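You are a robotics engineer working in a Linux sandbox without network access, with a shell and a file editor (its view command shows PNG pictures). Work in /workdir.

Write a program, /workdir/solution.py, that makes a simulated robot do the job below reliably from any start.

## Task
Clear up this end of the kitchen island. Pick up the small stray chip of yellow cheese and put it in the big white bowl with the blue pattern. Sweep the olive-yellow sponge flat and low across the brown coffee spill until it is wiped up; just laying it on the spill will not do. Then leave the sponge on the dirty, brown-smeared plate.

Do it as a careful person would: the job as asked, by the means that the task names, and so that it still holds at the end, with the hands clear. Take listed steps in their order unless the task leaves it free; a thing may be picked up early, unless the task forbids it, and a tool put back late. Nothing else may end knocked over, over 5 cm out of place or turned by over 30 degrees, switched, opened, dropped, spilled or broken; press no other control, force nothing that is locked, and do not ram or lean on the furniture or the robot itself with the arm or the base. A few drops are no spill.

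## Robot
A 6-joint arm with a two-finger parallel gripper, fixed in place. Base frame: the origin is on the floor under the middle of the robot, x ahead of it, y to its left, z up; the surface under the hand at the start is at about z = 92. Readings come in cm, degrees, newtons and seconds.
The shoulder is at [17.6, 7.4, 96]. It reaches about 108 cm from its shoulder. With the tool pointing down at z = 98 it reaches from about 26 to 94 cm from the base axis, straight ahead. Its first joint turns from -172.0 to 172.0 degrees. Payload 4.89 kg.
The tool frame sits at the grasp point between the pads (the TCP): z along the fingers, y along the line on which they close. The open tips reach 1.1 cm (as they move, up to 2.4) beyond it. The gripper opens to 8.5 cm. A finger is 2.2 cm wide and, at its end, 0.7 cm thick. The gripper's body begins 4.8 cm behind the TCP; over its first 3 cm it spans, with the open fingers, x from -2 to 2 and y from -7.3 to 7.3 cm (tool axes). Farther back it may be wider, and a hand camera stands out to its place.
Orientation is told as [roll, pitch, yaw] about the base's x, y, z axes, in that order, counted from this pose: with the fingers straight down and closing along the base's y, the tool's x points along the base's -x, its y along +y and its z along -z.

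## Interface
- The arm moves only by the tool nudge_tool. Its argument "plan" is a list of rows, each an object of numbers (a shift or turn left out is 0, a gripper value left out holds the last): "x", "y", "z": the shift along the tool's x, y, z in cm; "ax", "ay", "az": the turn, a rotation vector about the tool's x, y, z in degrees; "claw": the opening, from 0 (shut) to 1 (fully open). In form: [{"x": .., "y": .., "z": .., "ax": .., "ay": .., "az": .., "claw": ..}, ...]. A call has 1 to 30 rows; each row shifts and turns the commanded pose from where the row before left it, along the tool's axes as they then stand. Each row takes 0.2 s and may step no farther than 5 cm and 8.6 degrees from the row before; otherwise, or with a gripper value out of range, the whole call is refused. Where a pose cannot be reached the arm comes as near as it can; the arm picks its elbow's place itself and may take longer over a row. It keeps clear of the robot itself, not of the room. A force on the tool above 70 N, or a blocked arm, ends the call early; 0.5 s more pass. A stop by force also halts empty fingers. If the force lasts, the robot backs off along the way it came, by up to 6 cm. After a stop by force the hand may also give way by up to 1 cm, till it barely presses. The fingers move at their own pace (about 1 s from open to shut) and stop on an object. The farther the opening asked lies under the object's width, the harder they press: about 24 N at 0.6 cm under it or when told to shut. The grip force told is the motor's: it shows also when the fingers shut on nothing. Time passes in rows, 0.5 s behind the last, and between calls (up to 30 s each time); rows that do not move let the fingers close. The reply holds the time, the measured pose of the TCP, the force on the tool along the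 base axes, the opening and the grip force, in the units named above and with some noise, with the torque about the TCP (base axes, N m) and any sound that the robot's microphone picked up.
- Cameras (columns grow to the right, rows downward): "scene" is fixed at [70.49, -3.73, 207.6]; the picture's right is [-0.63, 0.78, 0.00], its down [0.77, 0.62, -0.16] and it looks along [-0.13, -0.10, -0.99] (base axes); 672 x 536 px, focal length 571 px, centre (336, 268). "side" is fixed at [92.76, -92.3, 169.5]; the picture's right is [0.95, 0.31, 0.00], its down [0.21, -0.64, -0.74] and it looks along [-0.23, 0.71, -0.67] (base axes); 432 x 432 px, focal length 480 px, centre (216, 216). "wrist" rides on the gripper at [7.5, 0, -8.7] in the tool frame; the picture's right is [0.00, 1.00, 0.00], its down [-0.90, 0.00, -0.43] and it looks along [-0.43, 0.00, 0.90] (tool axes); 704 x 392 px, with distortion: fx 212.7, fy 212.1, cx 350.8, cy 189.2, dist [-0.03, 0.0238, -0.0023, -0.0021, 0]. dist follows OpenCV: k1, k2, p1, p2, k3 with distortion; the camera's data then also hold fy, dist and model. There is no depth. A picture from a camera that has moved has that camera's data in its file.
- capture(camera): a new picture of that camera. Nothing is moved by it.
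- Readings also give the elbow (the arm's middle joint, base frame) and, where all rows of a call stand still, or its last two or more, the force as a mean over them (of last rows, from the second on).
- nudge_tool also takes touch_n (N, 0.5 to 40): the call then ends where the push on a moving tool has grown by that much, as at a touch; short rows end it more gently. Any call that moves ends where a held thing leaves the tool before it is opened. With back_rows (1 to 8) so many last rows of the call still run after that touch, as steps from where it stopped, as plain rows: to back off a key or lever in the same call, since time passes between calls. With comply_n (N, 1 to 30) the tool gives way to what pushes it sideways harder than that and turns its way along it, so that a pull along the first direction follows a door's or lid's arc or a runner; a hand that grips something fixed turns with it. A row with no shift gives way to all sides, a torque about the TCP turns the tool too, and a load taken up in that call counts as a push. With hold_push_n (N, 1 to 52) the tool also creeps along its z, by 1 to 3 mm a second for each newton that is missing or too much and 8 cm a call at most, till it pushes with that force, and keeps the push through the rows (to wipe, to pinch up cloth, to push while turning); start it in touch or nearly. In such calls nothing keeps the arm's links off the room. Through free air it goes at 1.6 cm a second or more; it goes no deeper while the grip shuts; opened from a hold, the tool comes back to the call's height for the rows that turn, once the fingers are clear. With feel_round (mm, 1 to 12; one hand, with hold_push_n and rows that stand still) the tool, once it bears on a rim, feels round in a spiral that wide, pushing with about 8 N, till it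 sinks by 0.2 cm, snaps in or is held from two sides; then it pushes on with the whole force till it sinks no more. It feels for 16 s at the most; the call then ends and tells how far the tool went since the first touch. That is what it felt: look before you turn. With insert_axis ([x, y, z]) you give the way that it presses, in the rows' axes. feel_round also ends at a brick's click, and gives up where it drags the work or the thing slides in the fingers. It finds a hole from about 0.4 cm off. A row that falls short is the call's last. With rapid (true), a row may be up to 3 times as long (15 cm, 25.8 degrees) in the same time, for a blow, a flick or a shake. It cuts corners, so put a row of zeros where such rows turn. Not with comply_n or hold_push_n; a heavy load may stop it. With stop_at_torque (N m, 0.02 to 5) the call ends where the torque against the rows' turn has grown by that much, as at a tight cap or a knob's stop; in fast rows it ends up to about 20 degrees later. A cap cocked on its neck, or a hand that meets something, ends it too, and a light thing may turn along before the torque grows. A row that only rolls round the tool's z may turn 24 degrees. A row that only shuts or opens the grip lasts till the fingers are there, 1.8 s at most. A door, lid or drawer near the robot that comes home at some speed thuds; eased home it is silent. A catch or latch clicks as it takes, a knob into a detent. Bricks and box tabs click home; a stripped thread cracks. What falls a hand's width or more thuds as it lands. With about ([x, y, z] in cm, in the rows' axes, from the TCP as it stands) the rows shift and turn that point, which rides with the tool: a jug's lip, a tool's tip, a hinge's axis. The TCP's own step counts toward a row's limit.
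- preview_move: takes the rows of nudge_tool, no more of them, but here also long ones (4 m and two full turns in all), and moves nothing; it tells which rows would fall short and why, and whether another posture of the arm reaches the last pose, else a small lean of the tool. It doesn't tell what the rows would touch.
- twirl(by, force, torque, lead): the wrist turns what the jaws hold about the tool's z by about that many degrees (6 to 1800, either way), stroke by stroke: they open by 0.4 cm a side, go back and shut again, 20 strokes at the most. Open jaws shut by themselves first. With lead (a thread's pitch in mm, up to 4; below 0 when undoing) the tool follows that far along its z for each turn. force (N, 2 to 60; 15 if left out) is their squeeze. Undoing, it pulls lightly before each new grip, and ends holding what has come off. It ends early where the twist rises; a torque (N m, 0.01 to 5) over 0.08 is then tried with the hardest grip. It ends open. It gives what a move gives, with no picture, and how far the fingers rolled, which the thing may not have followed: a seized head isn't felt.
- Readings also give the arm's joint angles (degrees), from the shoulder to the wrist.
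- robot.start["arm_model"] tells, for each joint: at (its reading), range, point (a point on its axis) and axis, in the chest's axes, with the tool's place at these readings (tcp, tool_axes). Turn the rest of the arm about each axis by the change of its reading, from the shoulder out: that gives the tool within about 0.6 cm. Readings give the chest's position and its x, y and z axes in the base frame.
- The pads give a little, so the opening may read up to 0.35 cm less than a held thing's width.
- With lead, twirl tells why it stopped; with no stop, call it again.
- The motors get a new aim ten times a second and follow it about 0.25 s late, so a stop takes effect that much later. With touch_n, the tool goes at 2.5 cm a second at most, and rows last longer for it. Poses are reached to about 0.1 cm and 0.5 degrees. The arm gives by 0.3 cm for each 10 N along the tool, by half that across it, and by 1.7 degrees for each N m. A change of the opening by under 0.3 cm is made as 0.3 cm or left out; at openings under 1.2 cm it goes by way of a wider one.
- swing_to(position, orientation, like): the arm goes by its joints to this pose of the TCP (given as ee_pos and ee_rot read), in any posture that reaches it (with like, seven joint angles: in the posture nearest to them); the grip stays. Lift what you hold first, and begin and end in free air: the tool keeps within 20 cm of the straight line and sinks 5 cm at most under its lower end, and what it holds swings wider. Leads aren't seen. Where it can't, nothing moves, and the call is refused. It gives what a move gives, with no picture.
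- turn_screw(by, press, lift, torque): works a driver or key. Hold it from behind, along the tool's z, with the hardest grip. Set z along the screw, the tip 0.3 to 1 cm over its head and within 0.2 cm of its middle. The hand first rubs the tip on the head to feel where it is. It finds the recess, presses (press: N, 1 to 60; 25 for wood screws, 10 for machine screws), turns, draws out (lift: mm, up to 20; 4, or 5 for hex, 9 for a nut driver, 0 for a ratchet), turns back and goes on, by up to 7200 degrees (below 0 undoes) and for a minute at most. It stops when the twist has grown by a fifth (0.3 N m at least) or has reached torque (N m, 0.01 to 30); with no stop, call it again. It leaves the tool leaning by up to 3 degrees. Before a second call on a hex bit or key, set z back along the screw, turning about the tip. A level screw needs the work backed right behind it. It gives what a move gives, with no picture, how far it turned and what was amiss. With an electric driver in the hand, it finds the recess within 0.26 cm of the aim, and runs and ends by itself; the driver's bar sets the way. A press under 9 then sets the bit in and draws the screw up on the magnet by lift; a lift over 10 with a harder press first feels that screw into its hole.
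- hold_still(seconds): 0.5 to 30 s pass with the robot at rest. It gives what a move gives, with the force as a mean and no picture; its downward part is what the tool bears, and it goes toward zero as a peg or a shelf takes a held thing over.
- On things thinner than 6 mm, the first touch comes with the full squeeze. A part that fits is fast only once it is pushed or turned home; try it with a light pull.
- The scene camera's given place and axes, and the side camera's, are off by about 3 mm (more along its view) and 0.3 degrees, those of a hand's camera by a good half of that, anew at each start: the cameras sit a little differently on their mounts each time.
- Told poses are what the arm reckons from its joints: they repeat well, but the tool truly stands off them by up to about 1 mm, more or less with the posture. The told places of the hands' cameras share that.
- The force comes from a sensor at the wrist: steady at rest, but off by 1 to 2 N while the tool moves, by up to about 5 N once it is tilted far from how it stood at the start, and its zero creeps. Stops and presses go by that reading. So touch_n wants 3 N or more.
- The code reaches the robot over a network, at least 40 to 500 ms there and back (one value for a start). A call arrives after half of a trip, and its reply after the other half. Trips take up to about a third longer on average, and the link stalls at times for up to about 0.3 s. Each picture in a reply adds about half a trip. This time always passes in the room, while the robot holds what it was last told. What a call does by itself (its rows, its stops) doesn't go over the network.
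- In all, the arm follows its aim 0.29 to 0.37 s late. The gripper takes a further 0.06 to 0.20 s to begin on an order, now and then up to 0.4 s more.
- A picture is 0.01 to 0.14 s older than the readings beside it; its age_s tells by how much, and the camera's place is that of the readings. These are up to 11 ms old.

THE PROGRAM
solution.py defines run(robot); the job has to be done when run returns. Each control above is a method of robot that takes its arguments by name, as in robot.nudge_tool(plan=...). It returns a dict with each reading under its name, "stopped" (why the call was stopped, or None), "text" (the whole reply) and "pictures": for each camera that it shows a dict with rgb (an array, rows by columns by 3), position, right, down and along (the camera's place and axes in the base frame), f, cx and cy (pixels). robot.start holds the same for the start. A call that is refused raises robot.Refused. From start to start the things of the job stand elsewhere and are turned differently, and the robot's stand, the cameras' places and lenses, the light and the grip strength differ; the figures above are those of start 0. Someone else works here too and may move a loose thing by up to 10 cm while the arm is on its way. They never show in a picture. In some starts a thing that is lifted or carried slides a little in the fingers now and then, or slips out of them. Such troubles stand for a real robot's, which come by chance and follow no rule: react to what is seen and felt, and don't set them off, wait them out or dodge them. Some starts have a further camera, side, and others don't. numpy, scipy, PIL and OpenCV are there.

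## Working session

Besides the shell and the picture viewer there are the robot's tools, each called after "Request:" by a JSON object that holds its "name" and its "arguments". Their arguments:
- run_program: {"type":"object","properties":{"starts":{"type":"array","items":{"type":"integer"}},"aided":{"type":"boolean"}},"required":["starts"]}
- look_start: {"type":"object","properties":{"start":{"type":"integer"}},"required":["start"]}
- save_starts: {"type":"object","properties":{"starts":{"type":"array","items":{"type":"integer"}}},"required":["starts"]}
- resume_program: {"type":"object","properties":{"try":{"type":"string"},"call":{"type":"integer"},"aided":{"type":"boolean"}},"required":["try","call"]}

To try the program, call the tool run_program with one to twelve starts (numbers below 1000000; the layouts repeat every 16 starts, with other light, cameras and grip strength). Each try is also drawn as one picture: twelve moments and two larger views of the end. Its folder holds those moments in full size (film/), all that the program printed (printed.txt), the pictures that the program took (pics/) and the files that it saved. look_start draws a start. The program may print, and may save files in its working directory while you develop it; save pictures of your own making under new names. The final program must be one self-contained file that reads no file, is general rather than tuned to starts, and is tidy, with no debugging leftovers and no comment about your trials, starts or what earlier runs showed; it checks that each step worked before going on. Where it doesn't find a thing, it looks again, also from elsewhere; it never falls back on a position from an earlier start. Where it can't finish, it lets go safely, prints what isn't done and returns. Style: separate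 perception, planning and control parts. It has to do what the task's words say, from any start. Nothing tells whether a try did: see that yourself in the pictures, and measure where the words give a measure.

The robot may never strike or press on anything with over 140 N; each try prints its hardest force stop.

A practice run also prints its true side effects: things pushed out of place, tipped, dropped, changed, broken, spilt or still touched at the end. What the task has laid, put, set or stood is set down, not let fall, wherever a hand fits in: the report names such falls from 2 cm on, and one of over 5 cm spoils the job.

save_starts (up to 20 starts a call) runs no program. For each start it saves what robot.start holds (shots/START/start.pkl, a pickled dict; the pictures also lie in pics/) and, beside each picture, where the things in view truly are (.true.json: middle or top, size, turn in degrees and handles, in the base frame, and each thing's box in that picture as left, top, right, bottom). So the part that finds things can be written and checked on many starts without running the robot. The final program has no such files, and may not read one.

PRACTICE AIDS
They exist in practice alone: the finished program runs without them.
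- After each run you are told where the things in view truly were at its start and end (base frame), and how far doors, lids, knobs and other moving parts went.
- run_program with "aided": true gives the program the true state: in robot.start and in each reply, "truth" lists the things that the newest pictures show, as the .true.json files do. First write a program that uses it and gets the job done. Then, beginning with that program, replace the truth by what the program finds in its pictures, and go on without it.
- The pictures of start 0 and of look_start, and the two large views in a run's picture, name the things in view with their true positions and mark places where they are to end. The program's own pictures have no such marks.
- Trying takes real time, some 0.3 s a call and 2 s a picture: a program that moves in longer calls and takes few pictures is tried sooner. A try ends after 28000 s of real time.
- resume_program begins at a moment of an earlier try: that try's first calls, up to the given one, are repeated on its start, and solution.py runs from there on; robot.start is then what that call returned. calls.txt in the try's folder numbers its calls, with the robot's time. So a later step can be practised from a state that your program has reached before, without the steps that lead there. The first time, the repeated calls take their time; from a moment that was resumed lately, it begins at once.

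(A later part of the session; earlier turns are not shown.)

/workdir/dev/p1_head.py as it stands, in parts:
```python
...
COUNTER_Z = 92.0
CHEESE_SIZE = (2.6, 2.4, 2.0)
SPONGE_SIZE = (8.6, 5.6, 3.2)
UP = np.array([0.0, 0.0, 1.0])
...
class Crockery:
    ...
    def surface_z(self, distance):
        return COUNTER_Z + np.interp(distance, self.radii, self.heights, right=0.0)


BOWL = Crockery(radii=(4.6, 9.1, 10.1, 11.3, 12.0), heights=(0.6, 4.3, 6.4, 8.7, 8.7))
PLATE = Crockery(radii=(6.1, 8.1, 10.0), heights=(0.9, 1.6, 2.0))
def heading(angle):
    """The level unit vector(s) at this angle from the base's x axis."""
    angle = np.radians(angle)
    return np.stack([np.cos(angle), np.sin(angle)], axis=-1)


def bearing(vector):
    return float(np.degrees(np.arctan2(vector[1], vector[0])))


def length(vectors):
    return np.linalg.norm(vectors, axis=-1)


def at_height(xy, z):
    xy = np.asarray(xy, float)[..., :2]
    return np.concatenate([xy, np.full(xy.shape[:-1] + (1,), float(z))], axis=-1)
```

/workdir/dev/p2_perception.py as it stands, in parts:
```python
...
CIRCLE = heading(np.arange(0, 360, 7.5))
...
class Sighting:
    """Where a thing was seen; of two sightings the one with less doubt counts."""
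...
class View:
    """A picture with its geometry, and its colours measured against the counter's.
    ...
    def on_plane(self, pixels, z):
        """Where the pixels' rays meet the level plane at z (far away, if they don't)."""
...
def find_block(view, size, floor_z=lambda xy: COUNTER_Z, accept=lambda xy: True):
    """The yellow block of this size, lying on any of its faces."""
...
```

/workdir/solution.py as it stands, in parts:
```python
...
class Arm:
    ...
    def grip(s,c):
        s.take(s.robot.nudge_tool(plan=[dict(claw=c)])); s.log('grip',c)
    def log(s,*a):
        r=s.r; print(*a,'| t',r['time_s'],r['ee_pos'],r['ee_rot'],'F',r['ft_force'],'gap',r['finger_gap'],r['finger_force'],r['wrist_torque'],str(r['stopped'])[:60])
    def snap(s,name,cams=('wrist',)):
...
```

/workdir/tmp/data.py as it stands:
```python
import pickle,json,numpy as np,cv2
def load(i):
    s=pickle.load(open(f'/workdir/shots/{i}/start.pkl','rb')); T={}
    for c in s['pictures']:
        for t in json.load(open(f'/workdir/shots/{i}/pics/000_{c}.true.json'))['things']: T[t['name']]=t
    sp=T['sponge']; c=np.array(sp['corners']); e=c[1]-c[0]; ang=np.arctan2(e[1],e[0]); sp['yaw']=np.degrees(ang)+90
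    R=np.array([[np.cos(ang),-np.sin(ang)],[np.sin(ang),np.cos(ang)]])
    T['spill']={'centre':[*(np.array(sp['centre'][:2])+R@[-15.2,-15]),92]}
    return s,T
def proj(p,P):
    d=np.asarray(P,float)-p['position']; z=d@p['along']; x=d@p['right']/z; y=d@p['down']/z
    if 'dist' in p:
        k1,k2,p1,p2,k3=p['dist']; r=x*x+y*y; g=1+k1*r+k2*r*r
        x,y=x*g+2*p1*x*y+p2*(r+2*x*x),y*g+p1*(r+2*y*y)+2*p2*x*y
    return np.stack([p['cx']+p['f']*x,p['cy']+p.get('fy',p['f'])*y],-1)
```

View /workdir/tmp/a.png

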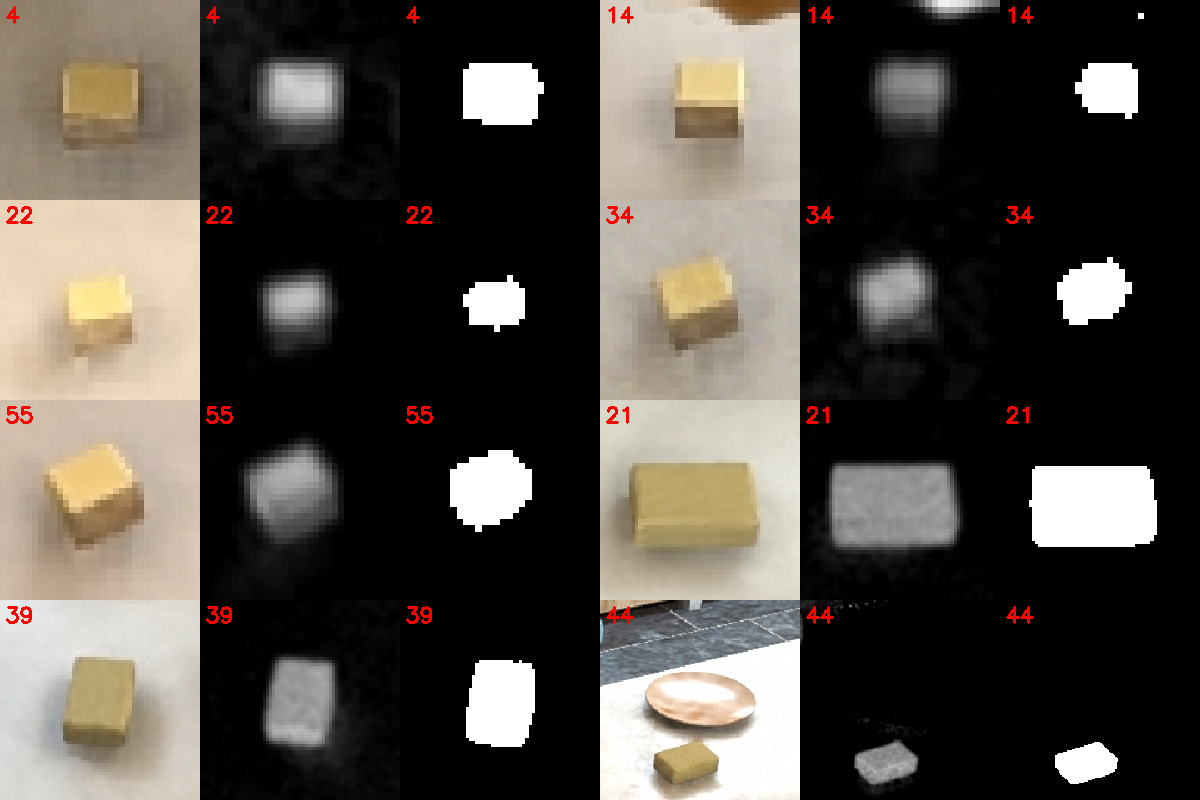

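```bash
cd /workdir; cat > dev/p3_planning.py <<'E'
# ------------------------------------------------------------------------------------------
# Planning
# ------------------------------------------------------------------------------------------

FULL_GAP = 8.5
CAMERA_OFFSET = 7.5     # along the tool's x
ELBOW_BEND = 14.0       # the least that is left at the end of the reach
ROLL_LIMIT = 172.0      # of the last joint
HOVER = 5.0             # the straight part of the way down to a grasp


@dataclass(frozen=True)
class Pose:
    position: np.ndarray
    axes: np.ndarray    # the tool's x, y and z as columns

    def shifted(self, offset):
        return Pose(self.position + offset, self.axes)

    def at(self, z):
        return Pose(at_height(self.position, z), self.axes)

    def to_base(self, points):
        return self.position + points @ self.axes.T

    def to_tool(self, points):
        return (points - self.position) @ self.axes


def hand_axes(camera_side, lean=0.0):
    """Fingers down, the camera at this bearing; a lean swings the tips toward that bearing."""
    ahead = at_height(heading(camera_side), 0.0)
    cos, sin = np.cos(np.radians(lean)), np.sin(np.radians(lean))
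    x, z = cos * ahead + sin * UP, sin * ahead - cos * UP
    return np.column_stack([x, np.cross(z, x), z])


class Kinematics:
    """The arm's geometry, with the elbow up.

    A posture is (swing, out, up, pitch, yaw, roll): the first joint, where the forearm ends in
    the arm's plane, and the three turns of the wrist. Whatever lies between two postures that
    the arm reaches, it reaches too.
    """

    def __init__(self, start):
        model = start["arm_model"]
        points, axes = np.array(model["point"]), np.array(model["axis"])
        self.pivot = np.array(start["chest position"]) + points[0]
        upper, fore, self.wrist = (length(np.cross(points[b] - points[a], axes[1]))
                                   for a, b in ((1, 3), (3, 4), (4, 5)))
        self.offset = (points[5] - points[0]) @ axes[1]
        self.hand = (model["tcp"] - points[5]) @ axes[6]
        self.span = np.sqrt(upper ** 2 + fore ** 2
                            + 2 * upper * fore * np.cos(np.radians(ELBOW_BEND)))

    def bearing_of(self, xy):
        return bearing(xy[:2] - self.pivot[:2])

    def posture(self, pose):
        x, _, z = pose.axes.T
        centre = pose.position - self.hand * z - self.pivot
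        swing = bearing(centre) - np.degrees(np.arcsin(min(1, self.offset / length(centre[:2]))))
        ahead, left = at_height(heading(swing), 0.0), at_height(heading(swing + 90), 0.0)
        link = np.cross(left, z) / length(np.cross(left, z))
        end = centre + self.wrist * link
        return np.array([swing, end @ ahead, end[2], bearing([-link @ ahead, -link[2]]),
                         np.degrees(np.arccos(left @ z)),
                         bearing([link @ x, np.cross(link, x) @ z])])

    def pose(self, posture):
        swing, out, up, pitch, yaw, roll = posture
        ahead, left = at_height(heading(swing), 0.0), at_height(heading(swing + 90), 0.0)
        link = -heading(pitch) @ [ahead, UP]
        z = heading(yaw) @ [left, np.cross(link, left)]
        x = heading(roll) @ [link, np.cross(z, link)]
        centre = self.pivot + out * ahead + up * UP + self.offset * left - self.wrist * link
        return Pose(centre + self.hand * z, np.column_stack([x, np.cross(z, x), z]))

    def reaches(self, pose):
        _, out, up, _, _, roll = self.posture(pose)
        return np.hypot(out, up) <= self.span and out > 12 and abs(roll) <= ROLL_LIMIT

    def drawn_in(self, pose):
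        """The pose, brought toward the robot as far as the arm's length demands."""
        posture = self.posture(pose)
        posture[1] = min(posture[1], np.sqrt(self.span ** 2 - posture[2] ** 2))
        return self.pose(posture)


def tip_length(gap):
    """How far the fingertips reach beyond the TCP at this opening."""
    return float(np.interp(gap, (2.4, 4.0, 5.1, 6.5, 7.5, 8.5), (2.43, 2.28, 2.1, 1.8, 1.5, 1.1)))


def chain(*corners):
    """Closely spaced points on the lines from corner to corner."""
    corners = np.array(corners, float)
    return np.concatenate([np.linspace(a, b, int(length(b - a) / 0.25) + 2)
                           for a, b in zip(corners, corners[1:])])


def hand_outline(gap):
    """Points on the outer edges of the hand, in the tool's axes."""
    tip, pad = tip_length(gap), gap / 2
    knuckle = 6.55 + 0.12 * (gap - 2.4)
    finger = chain((1.1, pad, tip), (1.1, pad + 0.8, tip), (1.1, pad + 0.8, tip - 3.7),
                   (1.15, pad + 3.1, tip - 4.7), (1.15, knuckle, tip - 9.0), (1.15, 3.5, -9.0))
    body = chain((2.0, 2.0, -7.0), (3.75, 1.0, -9.0), (3.75, 1.0, -20.0))
    plug = chain((-3.0, 1.3, -8.4), (-5.35, 1.3, -8.4), (-5.35, 1.3, -13.5))
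    camera = chain((5.5, 2.2, -6.7), (9.5, 2.2, -6.7), (9.5, 0.0, -6.7), (9.5, 0.0, -10.7))
    half = np.concatenate([finger, body, finger * [-1, 1, 1], body * [-1, 1, 1], plug, camera])
    return np.concatenate([half, half * [1, -1, 1]])


def block_outline(block, floor_z):
    """Points on the lower and upper edges of a block that lies at this height."""
    along, across = (heading(block.yaw + turn) * side / 2
                     for turn, side in zip((0, 90), block.size))
    corners = [block.xy + a * along + b * across
               for a, b in ((1, 1), (1, -1), (-1, -1), (-1, 1), (1, 1))]
    return np.concatenate([chain(*at_height(corners, floor_z + up)) for up in (0, block.size[2])])


class Layout(dict):
    """The newest sighting of each thing, by its name."""

    def dishes(self):
        return [(self[name].xy, dish) for name, dish in (("bowl", BOWL), ("plate", PLATE))
                if name in self]

    def floor_z(self, xy):
        """The height of what a small thing lies on at this place."""
        return max([COUNTER_Z] + [float(dish.surface_z(length(xy - middle)))
                                  for middle, dish in self.dishes()
                                  if length(xy - middle) < dish.radius - 1.5])

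    def obstacles(self, but=()):
        """What stands on the counter, as upright cylinders: middle, radius and top."""
        cylinders = []
        for name, thing in self.items():
            if name in ("bowl", "plate") and name not in but:
                dish = BOWL if name == "bowl" else PLATE
                cylinders.append((thing.xy, dish.radius, dish.rim_z))
            elif thing.size is not None and name not in but:
                cylinders.append((thing.xy, np.hypot(*thing.size[:2]) / 2,
                                  self.floor_z(thing.xy) + thing.size[2]))
        return cylinders

    def clearance(self, points, but=()):
        """The least distance of these points from the things on the counter."""
        gaps = [np.maximum(length(points[:, :2] - middle) - radius, points[:, 2] - top).min()
                for middle, radius, top in self.obstacles(but)]
        return min(gaps, default=np.inf)


def plan_view(kinematics, xy, z, beside=0.0):
    """The hand's camera straight over a place, or so far beside it, away from the fingers."""
    side = kinematics.bearing_of(xy) + 90
    position = at_height(xy - heading(side) * (CAMERA_OFFSET + beside), z)
    return kinematics.drawn_in(Pose(position, hand_axes(side)))


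def plan_search(kinematics, middle):
    """High poses from which the hand's camera sees the counter around this place."""
    for turn in (0, -25, 25, -45):
        xy = kinematics.pivot[:2] + 55 * heading(kinematics.bearing_of(middle) + turn)
        yield plan_view(kinematics, xy, COUNTER_Z + 36)


@dataclass
class Grip:
    """How a block is taken."""
    open_gap: float
    shut_gap: float
    tip_height: float   # over what the block lies on
    turns: tuple        # of the camera's side from the block's long side
    leans: tuple


CHEESE_GRIP = Grip(5.2, 1.2, 0.35, (0, 90, 180, 270), (0, 10, -10, 20, -20, 30, -30, 40, 50))
SPONGE_GRIP = Grip(7.4, 4.1, 1.0, (0, 180), (0,))


def plan_grasp(kinematics, layout, name, grip):
    """The grasp of a block that keeps the hand clear of the other things and most upright."""
    block = layout[name]
    floor_z = layout.floor_z(block.xy)
    lies_on = ("plate",) if floor_z > COUNTER_Z else ()
    hand = hand_outline(grip.open_gap)
    tip = tip_length(max(grip.shut_gap, 2.4))
    options = []
    for turn in grip.turns:
        for lean in grip.leans:
            axes = hand_axes(block.yaw + turn, lean)
            tip_z = floor_z + grip.tip_height + 1.1 * abs(axes[2, 0])
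            middle = at_height(block.xy, floor_z + block.size[2] / 2)
            depth = tip - (middle[2] - tip_z) / -axes[2, 2]
            pose = Pose(middle - depth * axes[:, 2], axes)
            if kinematics.reaches(pose) and kinematics.reaches(pose.shifted(-HOVER * axes[:, 2])):
                room = layout.clearance(pose.to_base(hand), but=(name,) + lies_on)
                roll = kinematics.posture(pose)[5]
                options.append((min(room, 1.5) - abs(lean) / 60 - abs(roll - 90) / 1000, pose))
    return max(options, key=lambda option: option[0], default=(None, None))[1]


def plan_into_bowl(kinematics, middle, load):
    """The poses over the bowl and in it from which the load is set down lowest.

    For a far bowl the hand leans outward, the camera on top, and reaches in over the near rim.
    """
    side = kinematics.bearing_of(middle) + 3.5
    outward = at_height(heading(side), 0.0)
    points = np.concatenate([hand_outline(CHEESE_SIZE[1]), load])
    centre = load.mean(axis=0)
    options = []
    for lean in range(0, 66, 2):
        axes = hand_axes(side, lean)
        offsets = (points - centre) @ axes.T
        for short in np.arange(0.0, 9.0, 0.25):
            z = max(np.max(BOWL.surface_z(length(offsets[:, :2] - (short + error) * outward[:2]))
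                           - offsets[:, 2]) for error in (-0.3, 0.0, 0.3))
            low = Pose(at_height(middle, z) - short * outward - axes @ centre, axes)
            high = low.shifted((BOWL.rim_z + 4.5 - z) * (UP - 0.3 * outward))
            if kinematics.reaches(low.shifted(0.5 * UP)) and kinematics.reaches(high):
                options.append((z + 0.01 * lean + 0.03 * short, high, low))
                break_even = short > 4.5
                if break_even:
                    break
    return min(options, key=lambda option: option[0], default=(None, None, None))[1:]


def plan_wipe(kinematics, layout, outline, load, start):
    """Strokes across the spill, the sponge's long edge leading, clear of the other things."""
    half_length, half_width = SPONGE_SIZE[0] / 2, SPONGE_SIZE[1] / 2
    points = np.concatenate([hand_outline(SPONGE_GRIP.shut_gap), load])
    z = COUNTER_Z + load[:, 2].max()
    options = []
    for side in range(0, 360, 15):
        axes = hand_axes(side)
        frame = axes[:2, :2]
        spill = outline @ frame - load.mean(axis=0)[:2]
        low, high = spill.min(axis=0), spill.max(axis=0)
        spread = max((high[0] - low[0]) / 2 + 1.8 - half_length, 0.5)
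        lanes = (low[0] + high[0]) / 2 + np.linspace(-spread, spread, int(spread / 2.2) + 2)
        steps = np.arange(low[1] - half_width - 0.5, high[1] + half_width + 0.6, 0.5)
        strokes, swept, least_room = [], np.zeros(len(spill), bool), 3.0
        for lane in lanes:
            poses = [Pose(at_height(frame @ (lane, step), z), axes) for step in steps]
            rooms = np.array([layout.clearance(pose.to_base(points), but=("sponge",))
                              for pose in poses])
            free = np.flatnonzero(rooms > 0.8)
            run = max(np.split(free, np.flatnonzero(np.diff(free) > 1) + 1), key=len)
            if len(run) > 4 and all(kinematics.reaches(poses[end]) for end in run[[0, -1]]):
                strokes.append((poses[run[0]], poses[run[-1]]))
                least_room = min(least_room, rooms.min())
                swept |= ((np.abs(spill[:, 0] - lane) < half_length - 0.3)
                          & (spill[:, 1] > steps[run[0]] - half_width + 0.3)
                          & (spill[:, 1] < steps[run[-1]] + half_width - 0.3))
        if strokes:
            turn = abs(kinematics.posture(strokes[0][0])[5] - kinematics.posture(start)[5])
            options.append((20 * swept.mean() + least_room - spread / 2 - turn / 90, strokes))
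    return max(options, key=lambda option: option[0], default=(None, []))[1]


E
cat > dev/p4_control.py <<'E'
# ------------------------------------------------------------------------------------------
# Control
# ------------------------------------------------------------------------------------------

ROW_SHIFT, ROW_TURN, ROWS_PER_CALL = 4.4, 7.8, 30
TOUCH_FORCE = 3.0
LOOK_Z = COUNTER_Z + 15     # the fingers pass over the bowl
TRAVEL_Z = COUNTER_Z + 21   # and over the mugs
ATTEMPTS = 6


class Setback(Exception):
    """A step didn't go as planned; it may be tried again."""


def difference(start, end):
    """The shift and the rotation vector from one pose to another, in the first one's axes."""
    turn = Rotation.from_matrix(start.axes.T @ end.axes).as_rotvec(degrees=True)
    return start.to_tool(end.position), turn


class Arm:
    """Moves the tool, and keeps track of the commanded pose from which the rows count."""

    def __init__(self, robot):
        self.robot = robot
        self.kinematics = Kinematics(robot.start)
        self.reading = robot.start
        self.aim = self.measured

    @property
    def measured(self):
        turn = Rotation.from_euler("xyz", self.reading["ee_rot"], degrees=True).as_matrix()
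        return Pose(np.array(self.reading["ee_pos"], float), turn @ hand_axes(180))

    def _send(self, poses, **options):
        """Takes the tool through the poses, one to a row; tells why it stopped, if it did."""
        rows = []
        for start, end in zip([self.aim] + poses, poses):
            values = np.concatenate(difference(start, end)).tolist()
            rows.append(dict(zip(("x", "y", "z", "ax", "ay", "az"), values)))
        for first in range(0, len(rows), ROWS_PER_CALL):
            self.reading = self.robot.nudge_tool(plan=rows[first:first + ROWS_PER_CALL], **options)
            if self.reading["stopped"]:
                break
        self.aim = poses[-1]
        shift, turn = difference(self.aim, self.measured)
        if length(turn) > 1.2:
            self.aim = Pose(self.aim.position, self.measured.axes)
        if self.reading["stopped"] or length(shift) > 0.6:
            self.aim = Pose(self.measured.position, self.aim.axes)
        return self.reading["stopped"]

    def _spaced(self, path, pace):
        """Poses along path(0..1), a row apart, starting and ending gently."""
        parts = np.linspace(0, 1, 25)
        samples = [path(part) for part in parts]
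        moves = [difference(a, b) for a, b in zip(samples, samples[1:])]
        rows = np.cumsum([0] + [max(length(shift) / pace, length(turn) / ROW_TURN, 1e-6)
                                for shift, turn in moves])
        count = int(np.ceil(rows[-1])) + 2
        steps = np.minimum(np.minimum(np.arange(count), np.arange(count)[::-1]) + 1, 3)
        return [path(part) for part in np.interp(np.cumsum(steps) / steps.sum() * rows[-1],
                                                 rows, parts)]

    def _line(self, start, end, pace):
        shift, turn = difference(start, end)
        return self._spaced(lambda part: Pose(
            start.to_base(shift * part),
            start.axes @ Rotation.from_rotvec(turn * part, degrees=True).as_matrix()), pace)

    def _arc(self, start, end, pace):
        first, last = self.kinematics.posture(start), self.kinematics.posture(end)
        return self._spaced(lambda part: self.kinematics.pose(first + (last - first) * part), pace)

    def _follow(self, poses):
        stopped = self._send(poses)
        if stopped:
            raise Setback(stopped)

    def straight(self, *goals, pace=ROW_SHIFT):
        """Goes from goal to goal in straight lines, at so many cm a row."""
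        self._follow([pose for start, end in zip((self.aim,) + goals, goals)
                      for pose in self._line(start, end, pace)])

    def travel(self, goal, height):
        """Goes up to this height, across and down to the goal."""
        stations = [self.aim]
        for pose in (self.aim, goal):
            if pose.position[2] < height - 0.3:
                stations.append(self.kinematics.drawn_in(pose.at(height)))
        stations.append(goal)
        self._follow([pose for start, end in zip(stations, stations[1:])
                      for pose in self._arc(start, end, ROW_SHIFT)])
        if length(self.measured.position - goal.position) > 2:
            raise Setback("the arm fell short of its goal")

    def feel_toward(self, goal, force=TOUCH_FORCE):
        """Goes slowly toward the goal until it touches; tells how far short it stayed."""
        self._send(self._line(self.aim, goal, pace=0.4), touch_n=force)
        return length(self.measured.position - goal.position)

    def settle(self):
        """Takes out what lies between the commanded and the measured pose, in free air."""
        goal = self.aim
        self.reading = self.robot.hold_still(seconds=0.5)
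        shift, turn = difference(goal, self.measured)
        if length(shift) > 0.15 or length(turn) > 0.7:
            self.aim = self.measured
            self.straight(goal)

    def set_gap(self, gap):
        self.reading = self.robot.nudge_tool(plan=[{"claw": gap / FULL_GAP}])

    def grips(self, least_gap):
        return self.reading["finger_gap"] > least_gap and self.reading["finger_force"] > 1.5


class Job:
    """The steps of the job; each one looks before it acts and checks what it did."""

    def __init__(self, robot):
        self.robot = robot
        self.arm = Arm(robot)
        self.kinematics = self.arm.kinematics
        self.layout = Layout()
        self.fixed_cameras = [name for name in robot.start["pictures"] if name != "wrist"]
        self.work_middle = None
        self.held = None    # the name of the thing in the hand
        self.load = None    # its outline in the tool's axes

    # Looking

    def view(self, camera):
        return View(self.robot.capture(camera=camera)["pictures"][camera])

    def sight(self, name, view):
        if name in ("cheese", "sponge"):
            size = CHEESE_SIZE if name == "cheese" else SPONGE_SIZE
            return find_block(view, size, self.layout.floor_z)
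        return {"bowl": find_bowl, "plate": find_plate, "spill": find_spill}[name](view)

    def note(self, name, views):
        """Enters the thing in the layout if these views show it, and tells whether they do."""
        found = [seen for seen in (self.sight(name, view) for view in views) if seen]
        if found:
            self.layout[name] = most_trusted(found)
        return bool(found)

    def survey(self):
        views = {name: View(picture) for name, picture in self.robot.start["pictures"].items()}
        self.work_middle = views["scene"].on_plane(views["scene"].centre, COUNTER_Z)
        for name in ("bowl", "plate", "spill", "sponge", "cheese"):
            self.note(name, views.values())

    def all_views(self):
        return [self.view(camera) for camera in ["wrist"] + self.fixed_cameras]

    def search(self, name):
        """Looks for a thing with all cameras, from here and then from other places."""
        if self.note(name, self.all_views()):
            return
        self.layout.pop(name, None)
        for pose in plan_search(self.kinematics, self.work_middle):
            self.arm.travel(pose, TRAVEL_Z)
            if self.note(name, self.all_views()):
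                return
        raise Setback(f"the {name} is nowhere to be seen")

    def look_closely(self, name, viewpoint, height, tolerance):
        """Goes to viewpoint(place) until the hand's camera finds the thing at that place."""
        if name not in self.layout:
            self.search(name)
        for _ in range(4):
            expected = self.layout[name].xy
            self.arm.travel(viewpoint(expected), height)
            view = self.view("wrist")
            if not self.note(name, [view]):
                self.search(name)
            elif length(self.layout[name].xy - expected) < tolerance:
                return view
        raise Setback(f"the {name} doesn't show from close by")

    def look_down_on(self, name):
        far = length(self.layout[name].xy - self.arm.aim.position[:2]) > 25 \
            if name in self.layout else True
        return self.look_closely(name, lambda xy: plan_view(self.kinematics, xy, LOOK_Z),
                                 TRAVEL_Z if far else LOOK_Z, tolerance=3.0)

    # Handling

    def check_unmoved(self, name):
        block, seen = self.layout[name], self.sight(name, self.view("wrist"))
        if seen is None or length(seen.xy - block.xy) > 0.8:
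            raise Setback(f"the {name} no longer lies where it was")

    def pick_up(self, name, grip):
        view = self.look_down_on(name)
        for neighbour in ("bowl", "plate"):
            self.note(neighbour, [view])
        block = self.layout[name]
        grasp = plan_grasp(self.kinematics, self.layout, name, grip)
        if grasp is None:
            raise Setback(f"the {name} is out of reach")
        self.arm.set_gap(grip.open_gap)
        self.arm.travel(grasp.shifted(-HOVER * grasp.axes[:, 2]), LOOK_Z)
        self.arm.settle()
        self.check_unmoved(name)
        if self.arm.feel_toward(grasp) > 0.5:
            raise Setback(f"the fingers met something on the way down to the {name}")
        self.check_unmoved(name)
        self.arm.set_gap(grip.shut_gap)
        if not self.arm.grips(grip.shut_gap - 0.5):
            raise Setback(f"the fingers missed the {name}")
        self.held = name
        self.load = grasp.to_tool(block_outline(block, self.layout.floor_z(block.xy)))
        del self.layout[name]
        self.arm.straight(grasp.shifted(-HOVER * grasp.axes[:, 2]), pace=2.0)
        self.check_held()

    def check_held(self):
        if not self.arm.grips(1.6):
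            raise Setback(f"the {self.held} slipped out of the fingers")

    def release(self, gap):
        self.layout[self.held] = Sighting(self.arm.aim.to_base(self.load.mean(axis=0))[:2], 1.0)
        self.held = None
        self.arm.set_gap(gap)

    def recover(self):
        """Brings the hand into free air after a setback, and notes whether it lost its load."""
        self.arm.reading = self.robot.hold_still(seconds=0.5)
        if self.held and not self.arm.grips(1.6):
            self.release(self.arm.reading["finger_gap"] + 1.0)
        if self.arm.aim.position[2] < LOOK_Z:
            self.arm.travel(self.kinematics.drawn_in(self.arm.aim.at(LOOK_Z)), COUNTER_Z)

    # The steps

    def cheese_is_in_bowl(self):
        return length(self.layout["cheese"].xy - self.layout["bowl"].xy) < BOWL.radius - 3

    def put_cheese_in_bowl(self):
        if "bowl" not in self.layout:
            self.search("bowl")
        if not self.held:
            self.pick_up("cheese", CHEESE_GRIP)

        def over_bowl(xy):
            return plan_into_bowl(self.kinematics, xy, self.load)[0]

        self.look_closely("bowl", over_bowl, COUNTER_Z + 14, tolerance=2.0)
        high, low = plan_into_bowl(self.kinematics, self.layout["bowl"].xy, self.load)
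        self.arm.straight(high)
        self.arm.settle()
        self.check_held()
        short = self.arm.feel_toward(low.shifted(-0.4 * UP))
        print("short", short)
        self.check_held()
        self.view("wrist")
        self.release(self.arm.reading["finger_gap"] + 1.0)
        self.arm.straight(high, pace=2.0)
        self.arm.set_gap(FULL_GAP)
        self.search("cheese")
        if not self.cheese_is_in_bowl():
            raise Setback("the cheese isn't in the bowl")

    def wipe_spill(self):
        if not self.held:
            self.pick_up("sponge", SPONGE_GRIP)
        carry_z = COUNTER_Z + 9

        def beside_spill(xy):
            return plan_view(self.kinematics, xy, COUNTER_Z + 14, beside=2.5)

        view = self.look_closely("spill", beside_spill, carry_z, tolerance=3.0)
        self.note("plate", [view])
        strokes = plan_wipe(self.kinematics, self.layout, self.layout["spill"].outline,
                            self.load, self.arm.aim)
        first = strokes[0][0]
        self.arm.travel(first.shifted(2.0 * UP), carry_z)
        self.arm.feel_toward(first.shifted(-0.5 * UP))
        z = self.arm.measured.position[2] - 0.4
        print("wipe z", z, len(strokes))
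        ends = [pose.at(z) for start, end in strokes for pose in (start, end, start)]
        self.arm.straight(*ends, pace=1.5)
        self.view("wrist")
        self.arm.straight(*ends, pace=1.5)
        self.arm.travel(beside_spill(self.layout["spill"].xy), carry_z)
        self.check_held()
        self.view("wrist")

    def leave_sponge_on_plate(self):
        if not self.held:
            self.pick_up("sponge", SPONGE_GRIP)
        carry_z = COUNTER_Z + 9

        def beside_plate(xy):
            return plan_view(self.kinematics, xy, COUNTER_Z + 16, beside=-1.0)

        self.look_closely("plate", beside_plate, carry_z, tolerance=4.0)
        axes = self.arm.aim.axes
        low = Pose(at_height(self.layout["plate"].xy, PLATE.surface_z(0) + self.load[:, 2].max()),
                   axes)
        self.arm.travel(low.shifted(3.0 * UP), carry_z)
        self.view("wrist")
        self.arm.feel_toward(low.shifted(-0.5 * UP))
        self.check_held()
        self.release(SPONGE_GRIP.open_gap)
        self.look_down_on("sponge")

    def attempt(self, step):
        for _ in range(ATTEMPTS):
            try:
                step()
                return True
            except Setback as setback:
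                print(f"Setback: {setback}")
                self.recover()
        return False

    def run(self):
        self.survey()
        for step in (self.put_cheese_in_bowl, self.wipe_spill, self.leave_sponge_on_plate):
            print(step.__name__, self.attempt(step))
        self.arm.travel(self.kinematics.drawn_in(self.arm.aim.at(TRAVEL_Z + 5)), COUNTER_Z)


def run(robot):
    Job(robot).run()
E
cat >> dev/p2_perception.py <<'E'
def most_trusted(sightings):
    """The best of the sightings that most agree with each other."""
    def backing(seen):
        return sum(1 / other.doubt for other in sightings if length(other.xy - seen.xy) < 3)

    return max(sightings, key=lambda seen: backing(seen) + 1 / seen.doubt)


E
cat > dev/harness.py <<'E'


# ---- development harness ----
import pickle, sys
np.set_printoptions(precision=2, suppress=True, linewidth=200)
TN = {'cheese': 'hard cheese', 'sponge': 'sponge', 'bowl': 'patterned bowl', 'plate': 'supper plate'}
class Tap:
    def __init__(s, robot):
        s.r = robot; s.start = robot.start; s.Refused = robot.Refused; s.n = 0; s.log = []; s.last = robot.start; s.T = {}
        if NO_SIDE:
            s.start = dict(robot.start); s.start['pictures'] = {k: v for k, v in robot.start['pictures'].items() if k != 'side'}
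        s.see(robot.start)
    def see(s, r):
        for t in r.get('truth') or []:
            o = s.T.get(t['name'])
            if o and t['name'] in TN.values() and length(np.array(o['centre']) - t['centre']) > 0.5 and VERBOSE: print('   truth', t['name'], o['centre'], '->', t['centre'], t.get('tilt', ''))
            s.T[t['name']] = t
    def __getattr__(s, name):
        def call(**kw):
            r = getattr(s.r, name)(**kw); s.n += 1
            if name == 'capture':
                s.see(r)
                s.log.append(dict(n=s.n, cam=kw['camera'], pic=r['pictures'][kw['camera']], truth=r.get('truth'), known=dict(s.T), pose=(s.last['ee_pos'], s.last['ee_rot']), gap=s.last['finger_gap'], stack=[f for f in stack()]))
            elif 'ee_pos' in r:
                s.last = r
                if VERBOSE or r['stopped']: print(s.n, stack()[-2:], len(kw.get('plan', [])), 't', r['time_s'], r['ee_pos'], r['ee_rot'], 'F', r['ft_force'], 'gap', r['finger_gap'], r['finger_force'], 'q', r['joint angles'][3], r['joint angles'][6], (r['stopped'] or '')[:70], r.get('sound', r.get('heard', '')))
            return r
        return call
def stack():
    f = sys._getframe(2); out = []
    while f and f.f_code.co_name != 'run':
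        if not f.f_code.co_name.startswith(('_', '<')): out.append(f.f_code.co_name)
        f = f.f_back
    return out[::-1]
_sight = Job.sight
def sight(self, name, view, *a, **k):
    seen = _sight(self, name, view, *a, **k); t = self.robot.T.get(TN.get(name))
    if t and (USE_TRUTH or VERBOSE):
        xy = np.array(t['centre'][:2]); yaw = t.get('yaw', 0)
        if name == 'sponge':
            c = np.array(t['corners'])[:, :2]; e = max((c[1] - c[0], c[2] - c[1]), key=length); yaw = bearing(e)
        if seen is None: print('   sight', name, 'none') if view.focal[0] < 300 else 0
        else: print('   sight', name, int(view.focal[0]), 'err', seen.xy - xy, 'dyaw %.1f' % ((seen.yaw - yaw + 45) % 90 - 45) if seen.size else '', seen.size or '', 'doubt %.2f' % seen.doubt)
        if USE_TRUTH: return Sighting(xy, 0.1, yaw, {'cheese': CHEESE_SIZE, 'sponge': SPONGE_SIZE}.get(name))
    return seen
Job.sight = sight
def run(robot):
    tap = Tap(robot)
    try: Job(tap).run()
    finally: pickle.dump(tap.log, open('log.pkl', 'wb'))
E
cat > dev/build.sh <<'E'
#!/bin/bash
# usage: build.sh final | dev USE_TRUTH VERBOSE NO_SIDE [extra]
cd /workdir
cat dev/p1_head.py dev/p2_perception.py dev/p3_planning.py dev/p4_control.py > solution.py
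if [ "$1" = dev ]; then echo "USE_TRUTH, VERBOSE, NO_SIDE = $2, $3, $4" >> solution.py; cat dev/harness.py >> solution.py; [ -n "$5" ] && cat "$5" >> solution.py; fi
python3 -m py_compile solution.py
E
chmod +x dev/build.sh; dev/build.sh dev 1 1 0
cat > tmp/testplan.py <<'E'
import sys,time; sys.path.insert(0,'tmp'); sys.path.insert(0,'.')
from data import *
from solution import *
for i in range(16):
    s,T=load(i); K=Kinematics(s)
    P=Pose(np.array(s['ee_pos']),Rotation.from_euler('xyz',s['ee_rot'],degrees=True).as_matrix()@hand_axes(180)); q=K.posture(P); B=K.pose(q)
    assert length(B.position-P.position)<1e-6 and np.abs(B.axes-P.axes).max()<1e-6
    L=Layout(); L['bowl']=Sighting(np.array(T['patterned bowl']['centre'][:2]),1); L['plate']=Sighting(np.array(T['supper plate']['centre'][:2]),1)
    L['cheese']=Sighting(np.array(T['hard cheese']['centre'][:2]),1,T['hard cheese']['yaw'],CHEESE_SIZE); L['sponge']=Sighting(np.array(T['sponge']['centre'][:2]),1,T['sponge']['yaw'],SPONGE_SIZE)
    t=time.time(); g=plan_grasp(K,L,'cheese',CHEESE_GRIP); load_=g.to_tool(block_outline(L['cheese'],92)); hi,lo=plan_into_bowl(K,L['bowl'].xy,load_); t1=time.time()-t
    c=lo.to_base(load_.mean(0)); del L['cheese']
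    gs=plan_grasp(K,L,'sponge',SPONGE_GRIP); ld=gs.to_tool(block_outline(L['sponge'],92)); t=time.time(); st=plan_wipe(K,L,np.array(T['spill']['centre'][:2])+CIRCLE*4.6,ld,gs)
    print(i,q[[0,5]],s['joint angles'][0],s['joint angles'][6],'grasp',K.posture(g)[3:],'bowl r %.1f'%length(L['bowl'].xy-K.pivot[:2]),'short %.1f z %.2f'%(length(c[:2]-L['bowl'].xy),c[2]),K.posture(lo)[1:],'%.2f'%t1,'sp',K.posture(gs)[5].round(),len(st),K.posture(st[0][0])[5].round(),'%.2f'%(time.time()-t))
print(K.__dict__)
E
python3 tmp/testplan.py
```

```text
0 [-57.34 -57.34] -57.4 -57.4 grasp [19.96 88.74 -3.45] bowl r 88.3 short 3.2 z 94.11 [ 76.65  23.44  15.56  86.21 166.63] 0.19 sp 72.0 2 40.0 0.13
1 [1.69 1.69] 1.7 1.7 grasp [  9.86  88.31 170.36] bowl r 104.8 short 2.8 z 97.60 [ 79.3   16.22  55.18  78.3  171.97] 0.21 sp 73.0 2 79.0 0.13
2 [-109.11 -109.11] -109.1 -109.1 grasp [ 15.75  77.51 142.51] bowl r 105.6 short 3.5 z 97.93 [ 79.18  16.67  55.17  78.26 171.94] 0.21 sp 78.0 2 82.0 0.12
3 [-50.68 -50.68] -50.7 -50.7 grasp [ -0.    90.   100.54] bowl r 105.5 short 3.7 z 98.07 [ 79.18  16.58  55.17  78.26 171.94] 0.22 sp 82.0 2 68.0 0.13
4 [-38.53 -38.53] -38.5 -38.5 grasp [-0.   90.   50.36] bowl r 97.8 short 3.2 z 94.76 [ 78.21  19.77  35.18  81.8  168.56] 0.20 sp 74.0 2 45.0 0.12
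5 [6. 6.] 6.1 6.0 grasp [  0.    90.   132.79] bowl r 103.5 short 3.0 z 97.13 [ 78.96  17.12  51.14  78.89 171.18] 0.21 sp 72.0 2 74.0 0.12
6 [5.13 5.23] 5.1 5.2 grasp [ -0.    90.   130.52] bowl r 99.4 short 3.0 z 95.23 [ 78.63  19.14  39.15  81.03 169.16] 0.20 sp 72.0 2 74.0 0.12
7 [-68.31 -68.21] -68.3 -68.3 grasp [ 12.94 105.38  49.1 ] bowl r 105.5 short 3.5 z 97.93 [ 79.13  16.68  55.17  78.25 171.94] 0.22 sp 69.0 2 74.0 0.12
8 [-63.48 -63.38] -63.5 -63.4 grasp [ -0.    90.   113.76] bowl r 94.8 short 3.2 z 94.12 [ 77.4   20.61  29.25  83.03 167.78] 0.20 sp 68.0 2 66.0 0.13
9 [-52.88 -52.88] -52.9 -52.9 grasp [-0.   90.   86.71] bowl r 90.5 short 2.5 z 93.98 [ 77.17  22.06  21.42  84.84 167.08] 0.19 sp 77.0 2 80.0 0.13
10 [-79.63 -79.63] -79.6 -79.6 grasp [ -0.    90.   120.46] bowl r 84.9 short 2.7 z 93.81 [ 76.53  23.4    9.72  87.63 166.45] 0.19 sp 77.0 2 45.0 0.13
11 [15.45 15.45] 15.5 15.5 grasp [ -0.    90.   121.75] bowl r 105.1 short 3.3 z 97.83 [ 79.27  16.36  55.17  78.28 171.96] 0.22 sp 82.0 2 86.0 0.13
12 [-107.71 -107.71] -107.7 -107.7 grasp [ 12.11 106.04  52.16] bowl r 106.3 short 4.3 z 98.35 [ 79.15  17.09  55.17  78.23 171.92] 0.22 sp 78.0 2 82.0 0.12
13 [4.23 4.33] 4.2 4.3 grasp [ -0.    90.   104.33] bowl r 86.7 short 2.5 z 93.86 [ 76.72  23.07  13.61  86.69 166.59] 0.19 sp 72.0 2 74.0 0.13
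14 [-69.46 -69.46] -69.4 -69.4 grasp [ -0.    90.   102.61] bowl r 99.5 short 3.3 z 95.45 [ 78.45  19.34  39.14  81.01 169.13] 0.21 sp 73.0 2 79.0 0.12
15 [-27.66 -27.66] -27.6 -27.6 grasp [ -0.    90.   121.17] bowl r 91.8 short 2.7 z 94.04 [ 77.35  21.78  23.37  84.38 167.24] 0.19 sp 73.0 2 79.0 0.12
{'pivot': array([ 6.04,  0.  , 96.  ]), 'wrist': np.float64(0.00296000000000074), 'offset': np.float64(13.406279), 'hand': np.float64(24.204396000000003), 'span': np.float64(81.08860898554673)}
```

```bash
cd /workdir; python3 - <<'E'
s=open('dev/p3_planning.py').read()
s=s.replace("""        upper, fore, self.wrist = (length(np.cross(points[b] - points[a], axes[1]))
                                   for a, b in ((1, 3), (3, 4), (4, 5)))
""","""        upper, fore = (length(np.cross(points[b] - points[a], axes[1]))
                       for a, b in ((1, 3), (3, 4)))
        self.wrist = abs((points[6] - points[4]) @ axes[5])
""")
s=s.replace("""                break_even = short > 4.5
                if break_even:
                    break
""","")
open('dev/p3_planning.py','w').write(s)
E
dev/build.sh dev 1 1 0; python3 tmp/testplan.py
```

```text
0 [-57.34 -57.34] -57.4 -57.4 grasp [-0.   90.   86.71] bowl r 88.3 short 0.8 z 93.60 [ 76.52  23.58   0.    90.   167.67] 0.40 sp 72.0 2 40.0 0.14
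1 [1.69 1.69] 1.7 1.7 grasp [-0.   90.   80.77] bowl r 104.8 short 3.5 z 94.05 [ 79.26  16.37  27.41  84.05 168.69] 0.31 sp 73.0 2 79.0 0.14
2 [-109.11 -109.11] -109.1 -109.1 grasp [-0.   90.   54.79] bowl r 105.6 short 3.5 z 94.12 [ 79.4   15.72  29.38  83.64 168.88] 0.32 sp 78.0 2 82.0 0.14
3 [-50.68 -50.68] -50.7 -50.7 grasp [ -0.    90.   100.54] bowl r 105.5 short 3.5 z 94.12 [ 79.35  15.7   29.38  83.64 168.87] 0.32 sp 82.0 2 68.0 0.16
4 [-38.53 -38.53] -38.5 -38.5 grasp [-0.   90.   50.36] bowl r 97.8 short 3.0 z 93.86 [ 77.84  20.71  13.68  86.98 167.79] 0.37 sp 74.0 2 45.0 0.15
5 [6. 6.] 6.1 6.0 grasp [  0.    90.   132.79] bowl r 103.5 short 3.0 z 94.02 [ 79.11  17.08  25.44  84.47 168.54] 0.32 sp 72.0 2 74.0 0.14
6 [5.13 5.23] 5.1 5.2 grasp [ -0.    90.   130.52] bowl r 99.4 short 2.5 z 93.92 [ 78.37  19.62  17.59  86.14 168.02] 0.36 sp 72.0 2 74.0 0.16
7 [-68.31 -68.21] -68.3 -68.3 grasp [-0.   90.   45.94] bowl r 105.5 short 3.5 z 94.12 [ 79.35  15.73  29.38  83.64 168.87] 0.33 sp 69.0 2 74.0 0.14
8 [-63.48 -63.38] -63.5 -63.4 grasp [ -0.    90.   113.76] bowl r 94.8 short 3.0 z 93.78 [ 77.23  22.14   7.81  88.27 167.61] 0.36 sp 68.0 2 66.0 0.16
9 [-52.88 -52.88] -52.9 -52.9 grasp [-0.   90.   86.71] bowl r 90.5 short 2.0 z 93.64 [ 76.61  23.26   1.95  89.57 167.6 ] 0.38 sp 77.0 2 80.0 0.14
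10 [-79.63 -79.63] -79.6 -79.6 grasp [ -0.    90.   120.46] bowl r 84.9 short 0.0 z 93.60 [ 73.87  23.58   0.    90.   167.43] 0.38 sp 77.0 2 45.0 0.14
11 [15.45 15.45] 15.5 15.5 grasp [ -0.    90.   121.75] bowl r 105.1 short 3.5 z 94.07 [ 78.93  15.66  29.38  83.62 168.83] 0.33 sp 82.0 2 86.0 0.14
12 [-107.71 -107.71] -107.7 -107.7 grasp [-0.  90.  48.8] bowl r 106.3 short 3.5 z 94.22 [ 79.52  15.06  31.35  83.24 169.07] 0.31 sp 78.0 2 82.0 0.14
13 [4.23 4.33] 4.2 4.3 grasp [ -0.    90.   104.33] bowl r 86.7 short 0.0 z 93.60 [ 75.6   23.58   0.    90.   167.6 ] 0.38 sp 72.0 2 74.0 0.15
14 [-69.46 -69.46] -69.4 -69.4 grasp [ -0.    90.   102.61] bowl r 99.5 short 2.8 z 93.95 [ 78.19  19.64  17.59  86.13 167.99] 0.40 sp 73.0 2 79.0 0.15
15 [-27.66 -27.66] -27.6 -27.6 grasp [ -0.    90.   121.17] bowl r 91.8 short 2.2 z 93.69 [ 76.73  22.93   3.91  89.14 167.58] 0.40 sp 73.0 2 79.0 0.14
{'pivot': array([ 6.04,  0.  , 96.  ]), 'wrist': np.float64(9.999409000000002), 'offset': np.float64(13.406279), 'hand': np.float64(24.204396000000003), 'span': np.float64(81.08860898554673)}
```

```bash
cd /workdir; python3 - <<'E'
s=open('dev/p3_planning.py').read()
s=s.replace("""    def drawn_in(self, pose):
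        \"\"\"The pose, brought toward the robot as far as the arm's length demands.\"\"\"
        posture = self.posture(pose)
        posture[1] = min(posture[1], np.sqrt(self.span ** 2 - posture[2] ** 2))
""","""    def strain(self, pose):
        \"\"\"How far the arm is stretched beyond an easy reach.\"\"\"
        return max(length(self.posture(pose)[1:3]) - self.easy_span, 0.0)

    def drawn_in(self, pose):
        \"\"\"The pose, brought toward the robot until it is in easy reach.\"\"\"
        posture = self.posture(pose)
        posture[1] = min(posture[1], np.sqrt(self.easy_span ** 2 - posture[2] ** 2))
""")
s=s.replace("""np.cos(np.radians(ELBOW_BEND)))
""","""np.cos(np.radians(ELBOW_BEND)))
        self.easy_span = self.span - 2.0
""")
s=s.replace("options.append((z + 0.01 * lean + 0.03 * short, high, low))","options.append((z + 0.03 * short + 0.2 * kinematics.strain(low), high, low))")
open('dev/p3_planning.py','w').write(s)
E
dev/build.sh dev 1 1 0; python3 tmp/testplan.py | cut -d']' -f3-
```

```text
 bowl r 88.3 short 1.7 z 93.60 [ 75.51  23.58   0.    90.   167.53] 0.48 sp 72.0 2 40.0 0.14
 bowl r 104.8 short 3.5 z 94.07 [ 78.62  15.65  29.37  83.6  168.8 ] 0.37 sp 73.0 2 79.0 0.14
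 bowl r 105.6 short 3.5 z 94.22 [ 78.79  15.05  31.35  83.2  169.  ] 0.36 sp 78.0 2 82.0 0.13
 bowl r 105.5 short 3.5 z 94.22 [ 78.74  15.04  31.34  83.2  169.  ] 0.35 sp 82.0 2 68.0 0.14
 bowl r 97.8 short 1.8 z 93.95 [ 76.76  19.02  19.54  85.67 167.98] 0.42 sp 74.0 2 45.0 0.14
 bowl r 103.5 short 3.5 z 94.07 [ 77.3   15.66  29.36  83.54 168.68] 0.37 sp 72.0 2 74.0 0.14
 bowl r 99.4 short 0.0 z 94.05 [ 77.34  16.4   27.4   84.02 168.64] 0.41 sp 72.0 2 74.0 0.14
 bowl r 105.5 short 3.5 z 94.22 [ 78.74  15.07  31.34  83.2  169.  ] 0.35 sp 69.0 2 74.0 0.14
 bowl r 94.8 short 2.5 z 93.85 [ 76.04  21.22  11.71  87.38 167.58] 0.44 sp 68.0 2 66.0 0.13
 bowl r 90.5 short 2.0 z 93.68 [ 75.71  22.91   3.9   89.13 167.49] 0.46 sp 77.0 2 80.0 0.14
 bowl r 84.9 short 0.0 z 93.60 [ 73.87  23.58   0.    90.   167.43] 0.48 sp 77.0 2 45.0 0.15
 bowl r 105.1 short 3.5 z 94.07 [ 78.93  15.66  29.38  83.62 168.83] 0.37 sp 82.0 2 86.0 0.15
 bowl r 106.3 short 3.5 z 94.22 [ 79.52  15.06  31.35  83.24 169.07] 0.37 sp 78.0 2 82.0 0.14
 bowl r 86.7 short 0.2 z 93.60 [ 75.35  23.58   0.    90.   167.57] 0.48 sp 72.0 2 74.0 0.16
 bowl r 99.5 short 1.8 z 94.04 [ 77.    17.79  23.47  84.82 168.25] 0.42 sp 73.0 2 79.0 0.15
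 bowl r 91.8 short 2.5 z 93.73 [ 75.6   22.55   5.86  88.69 167.45] 0.49 sp 73.0 2 79.0 0.14
```

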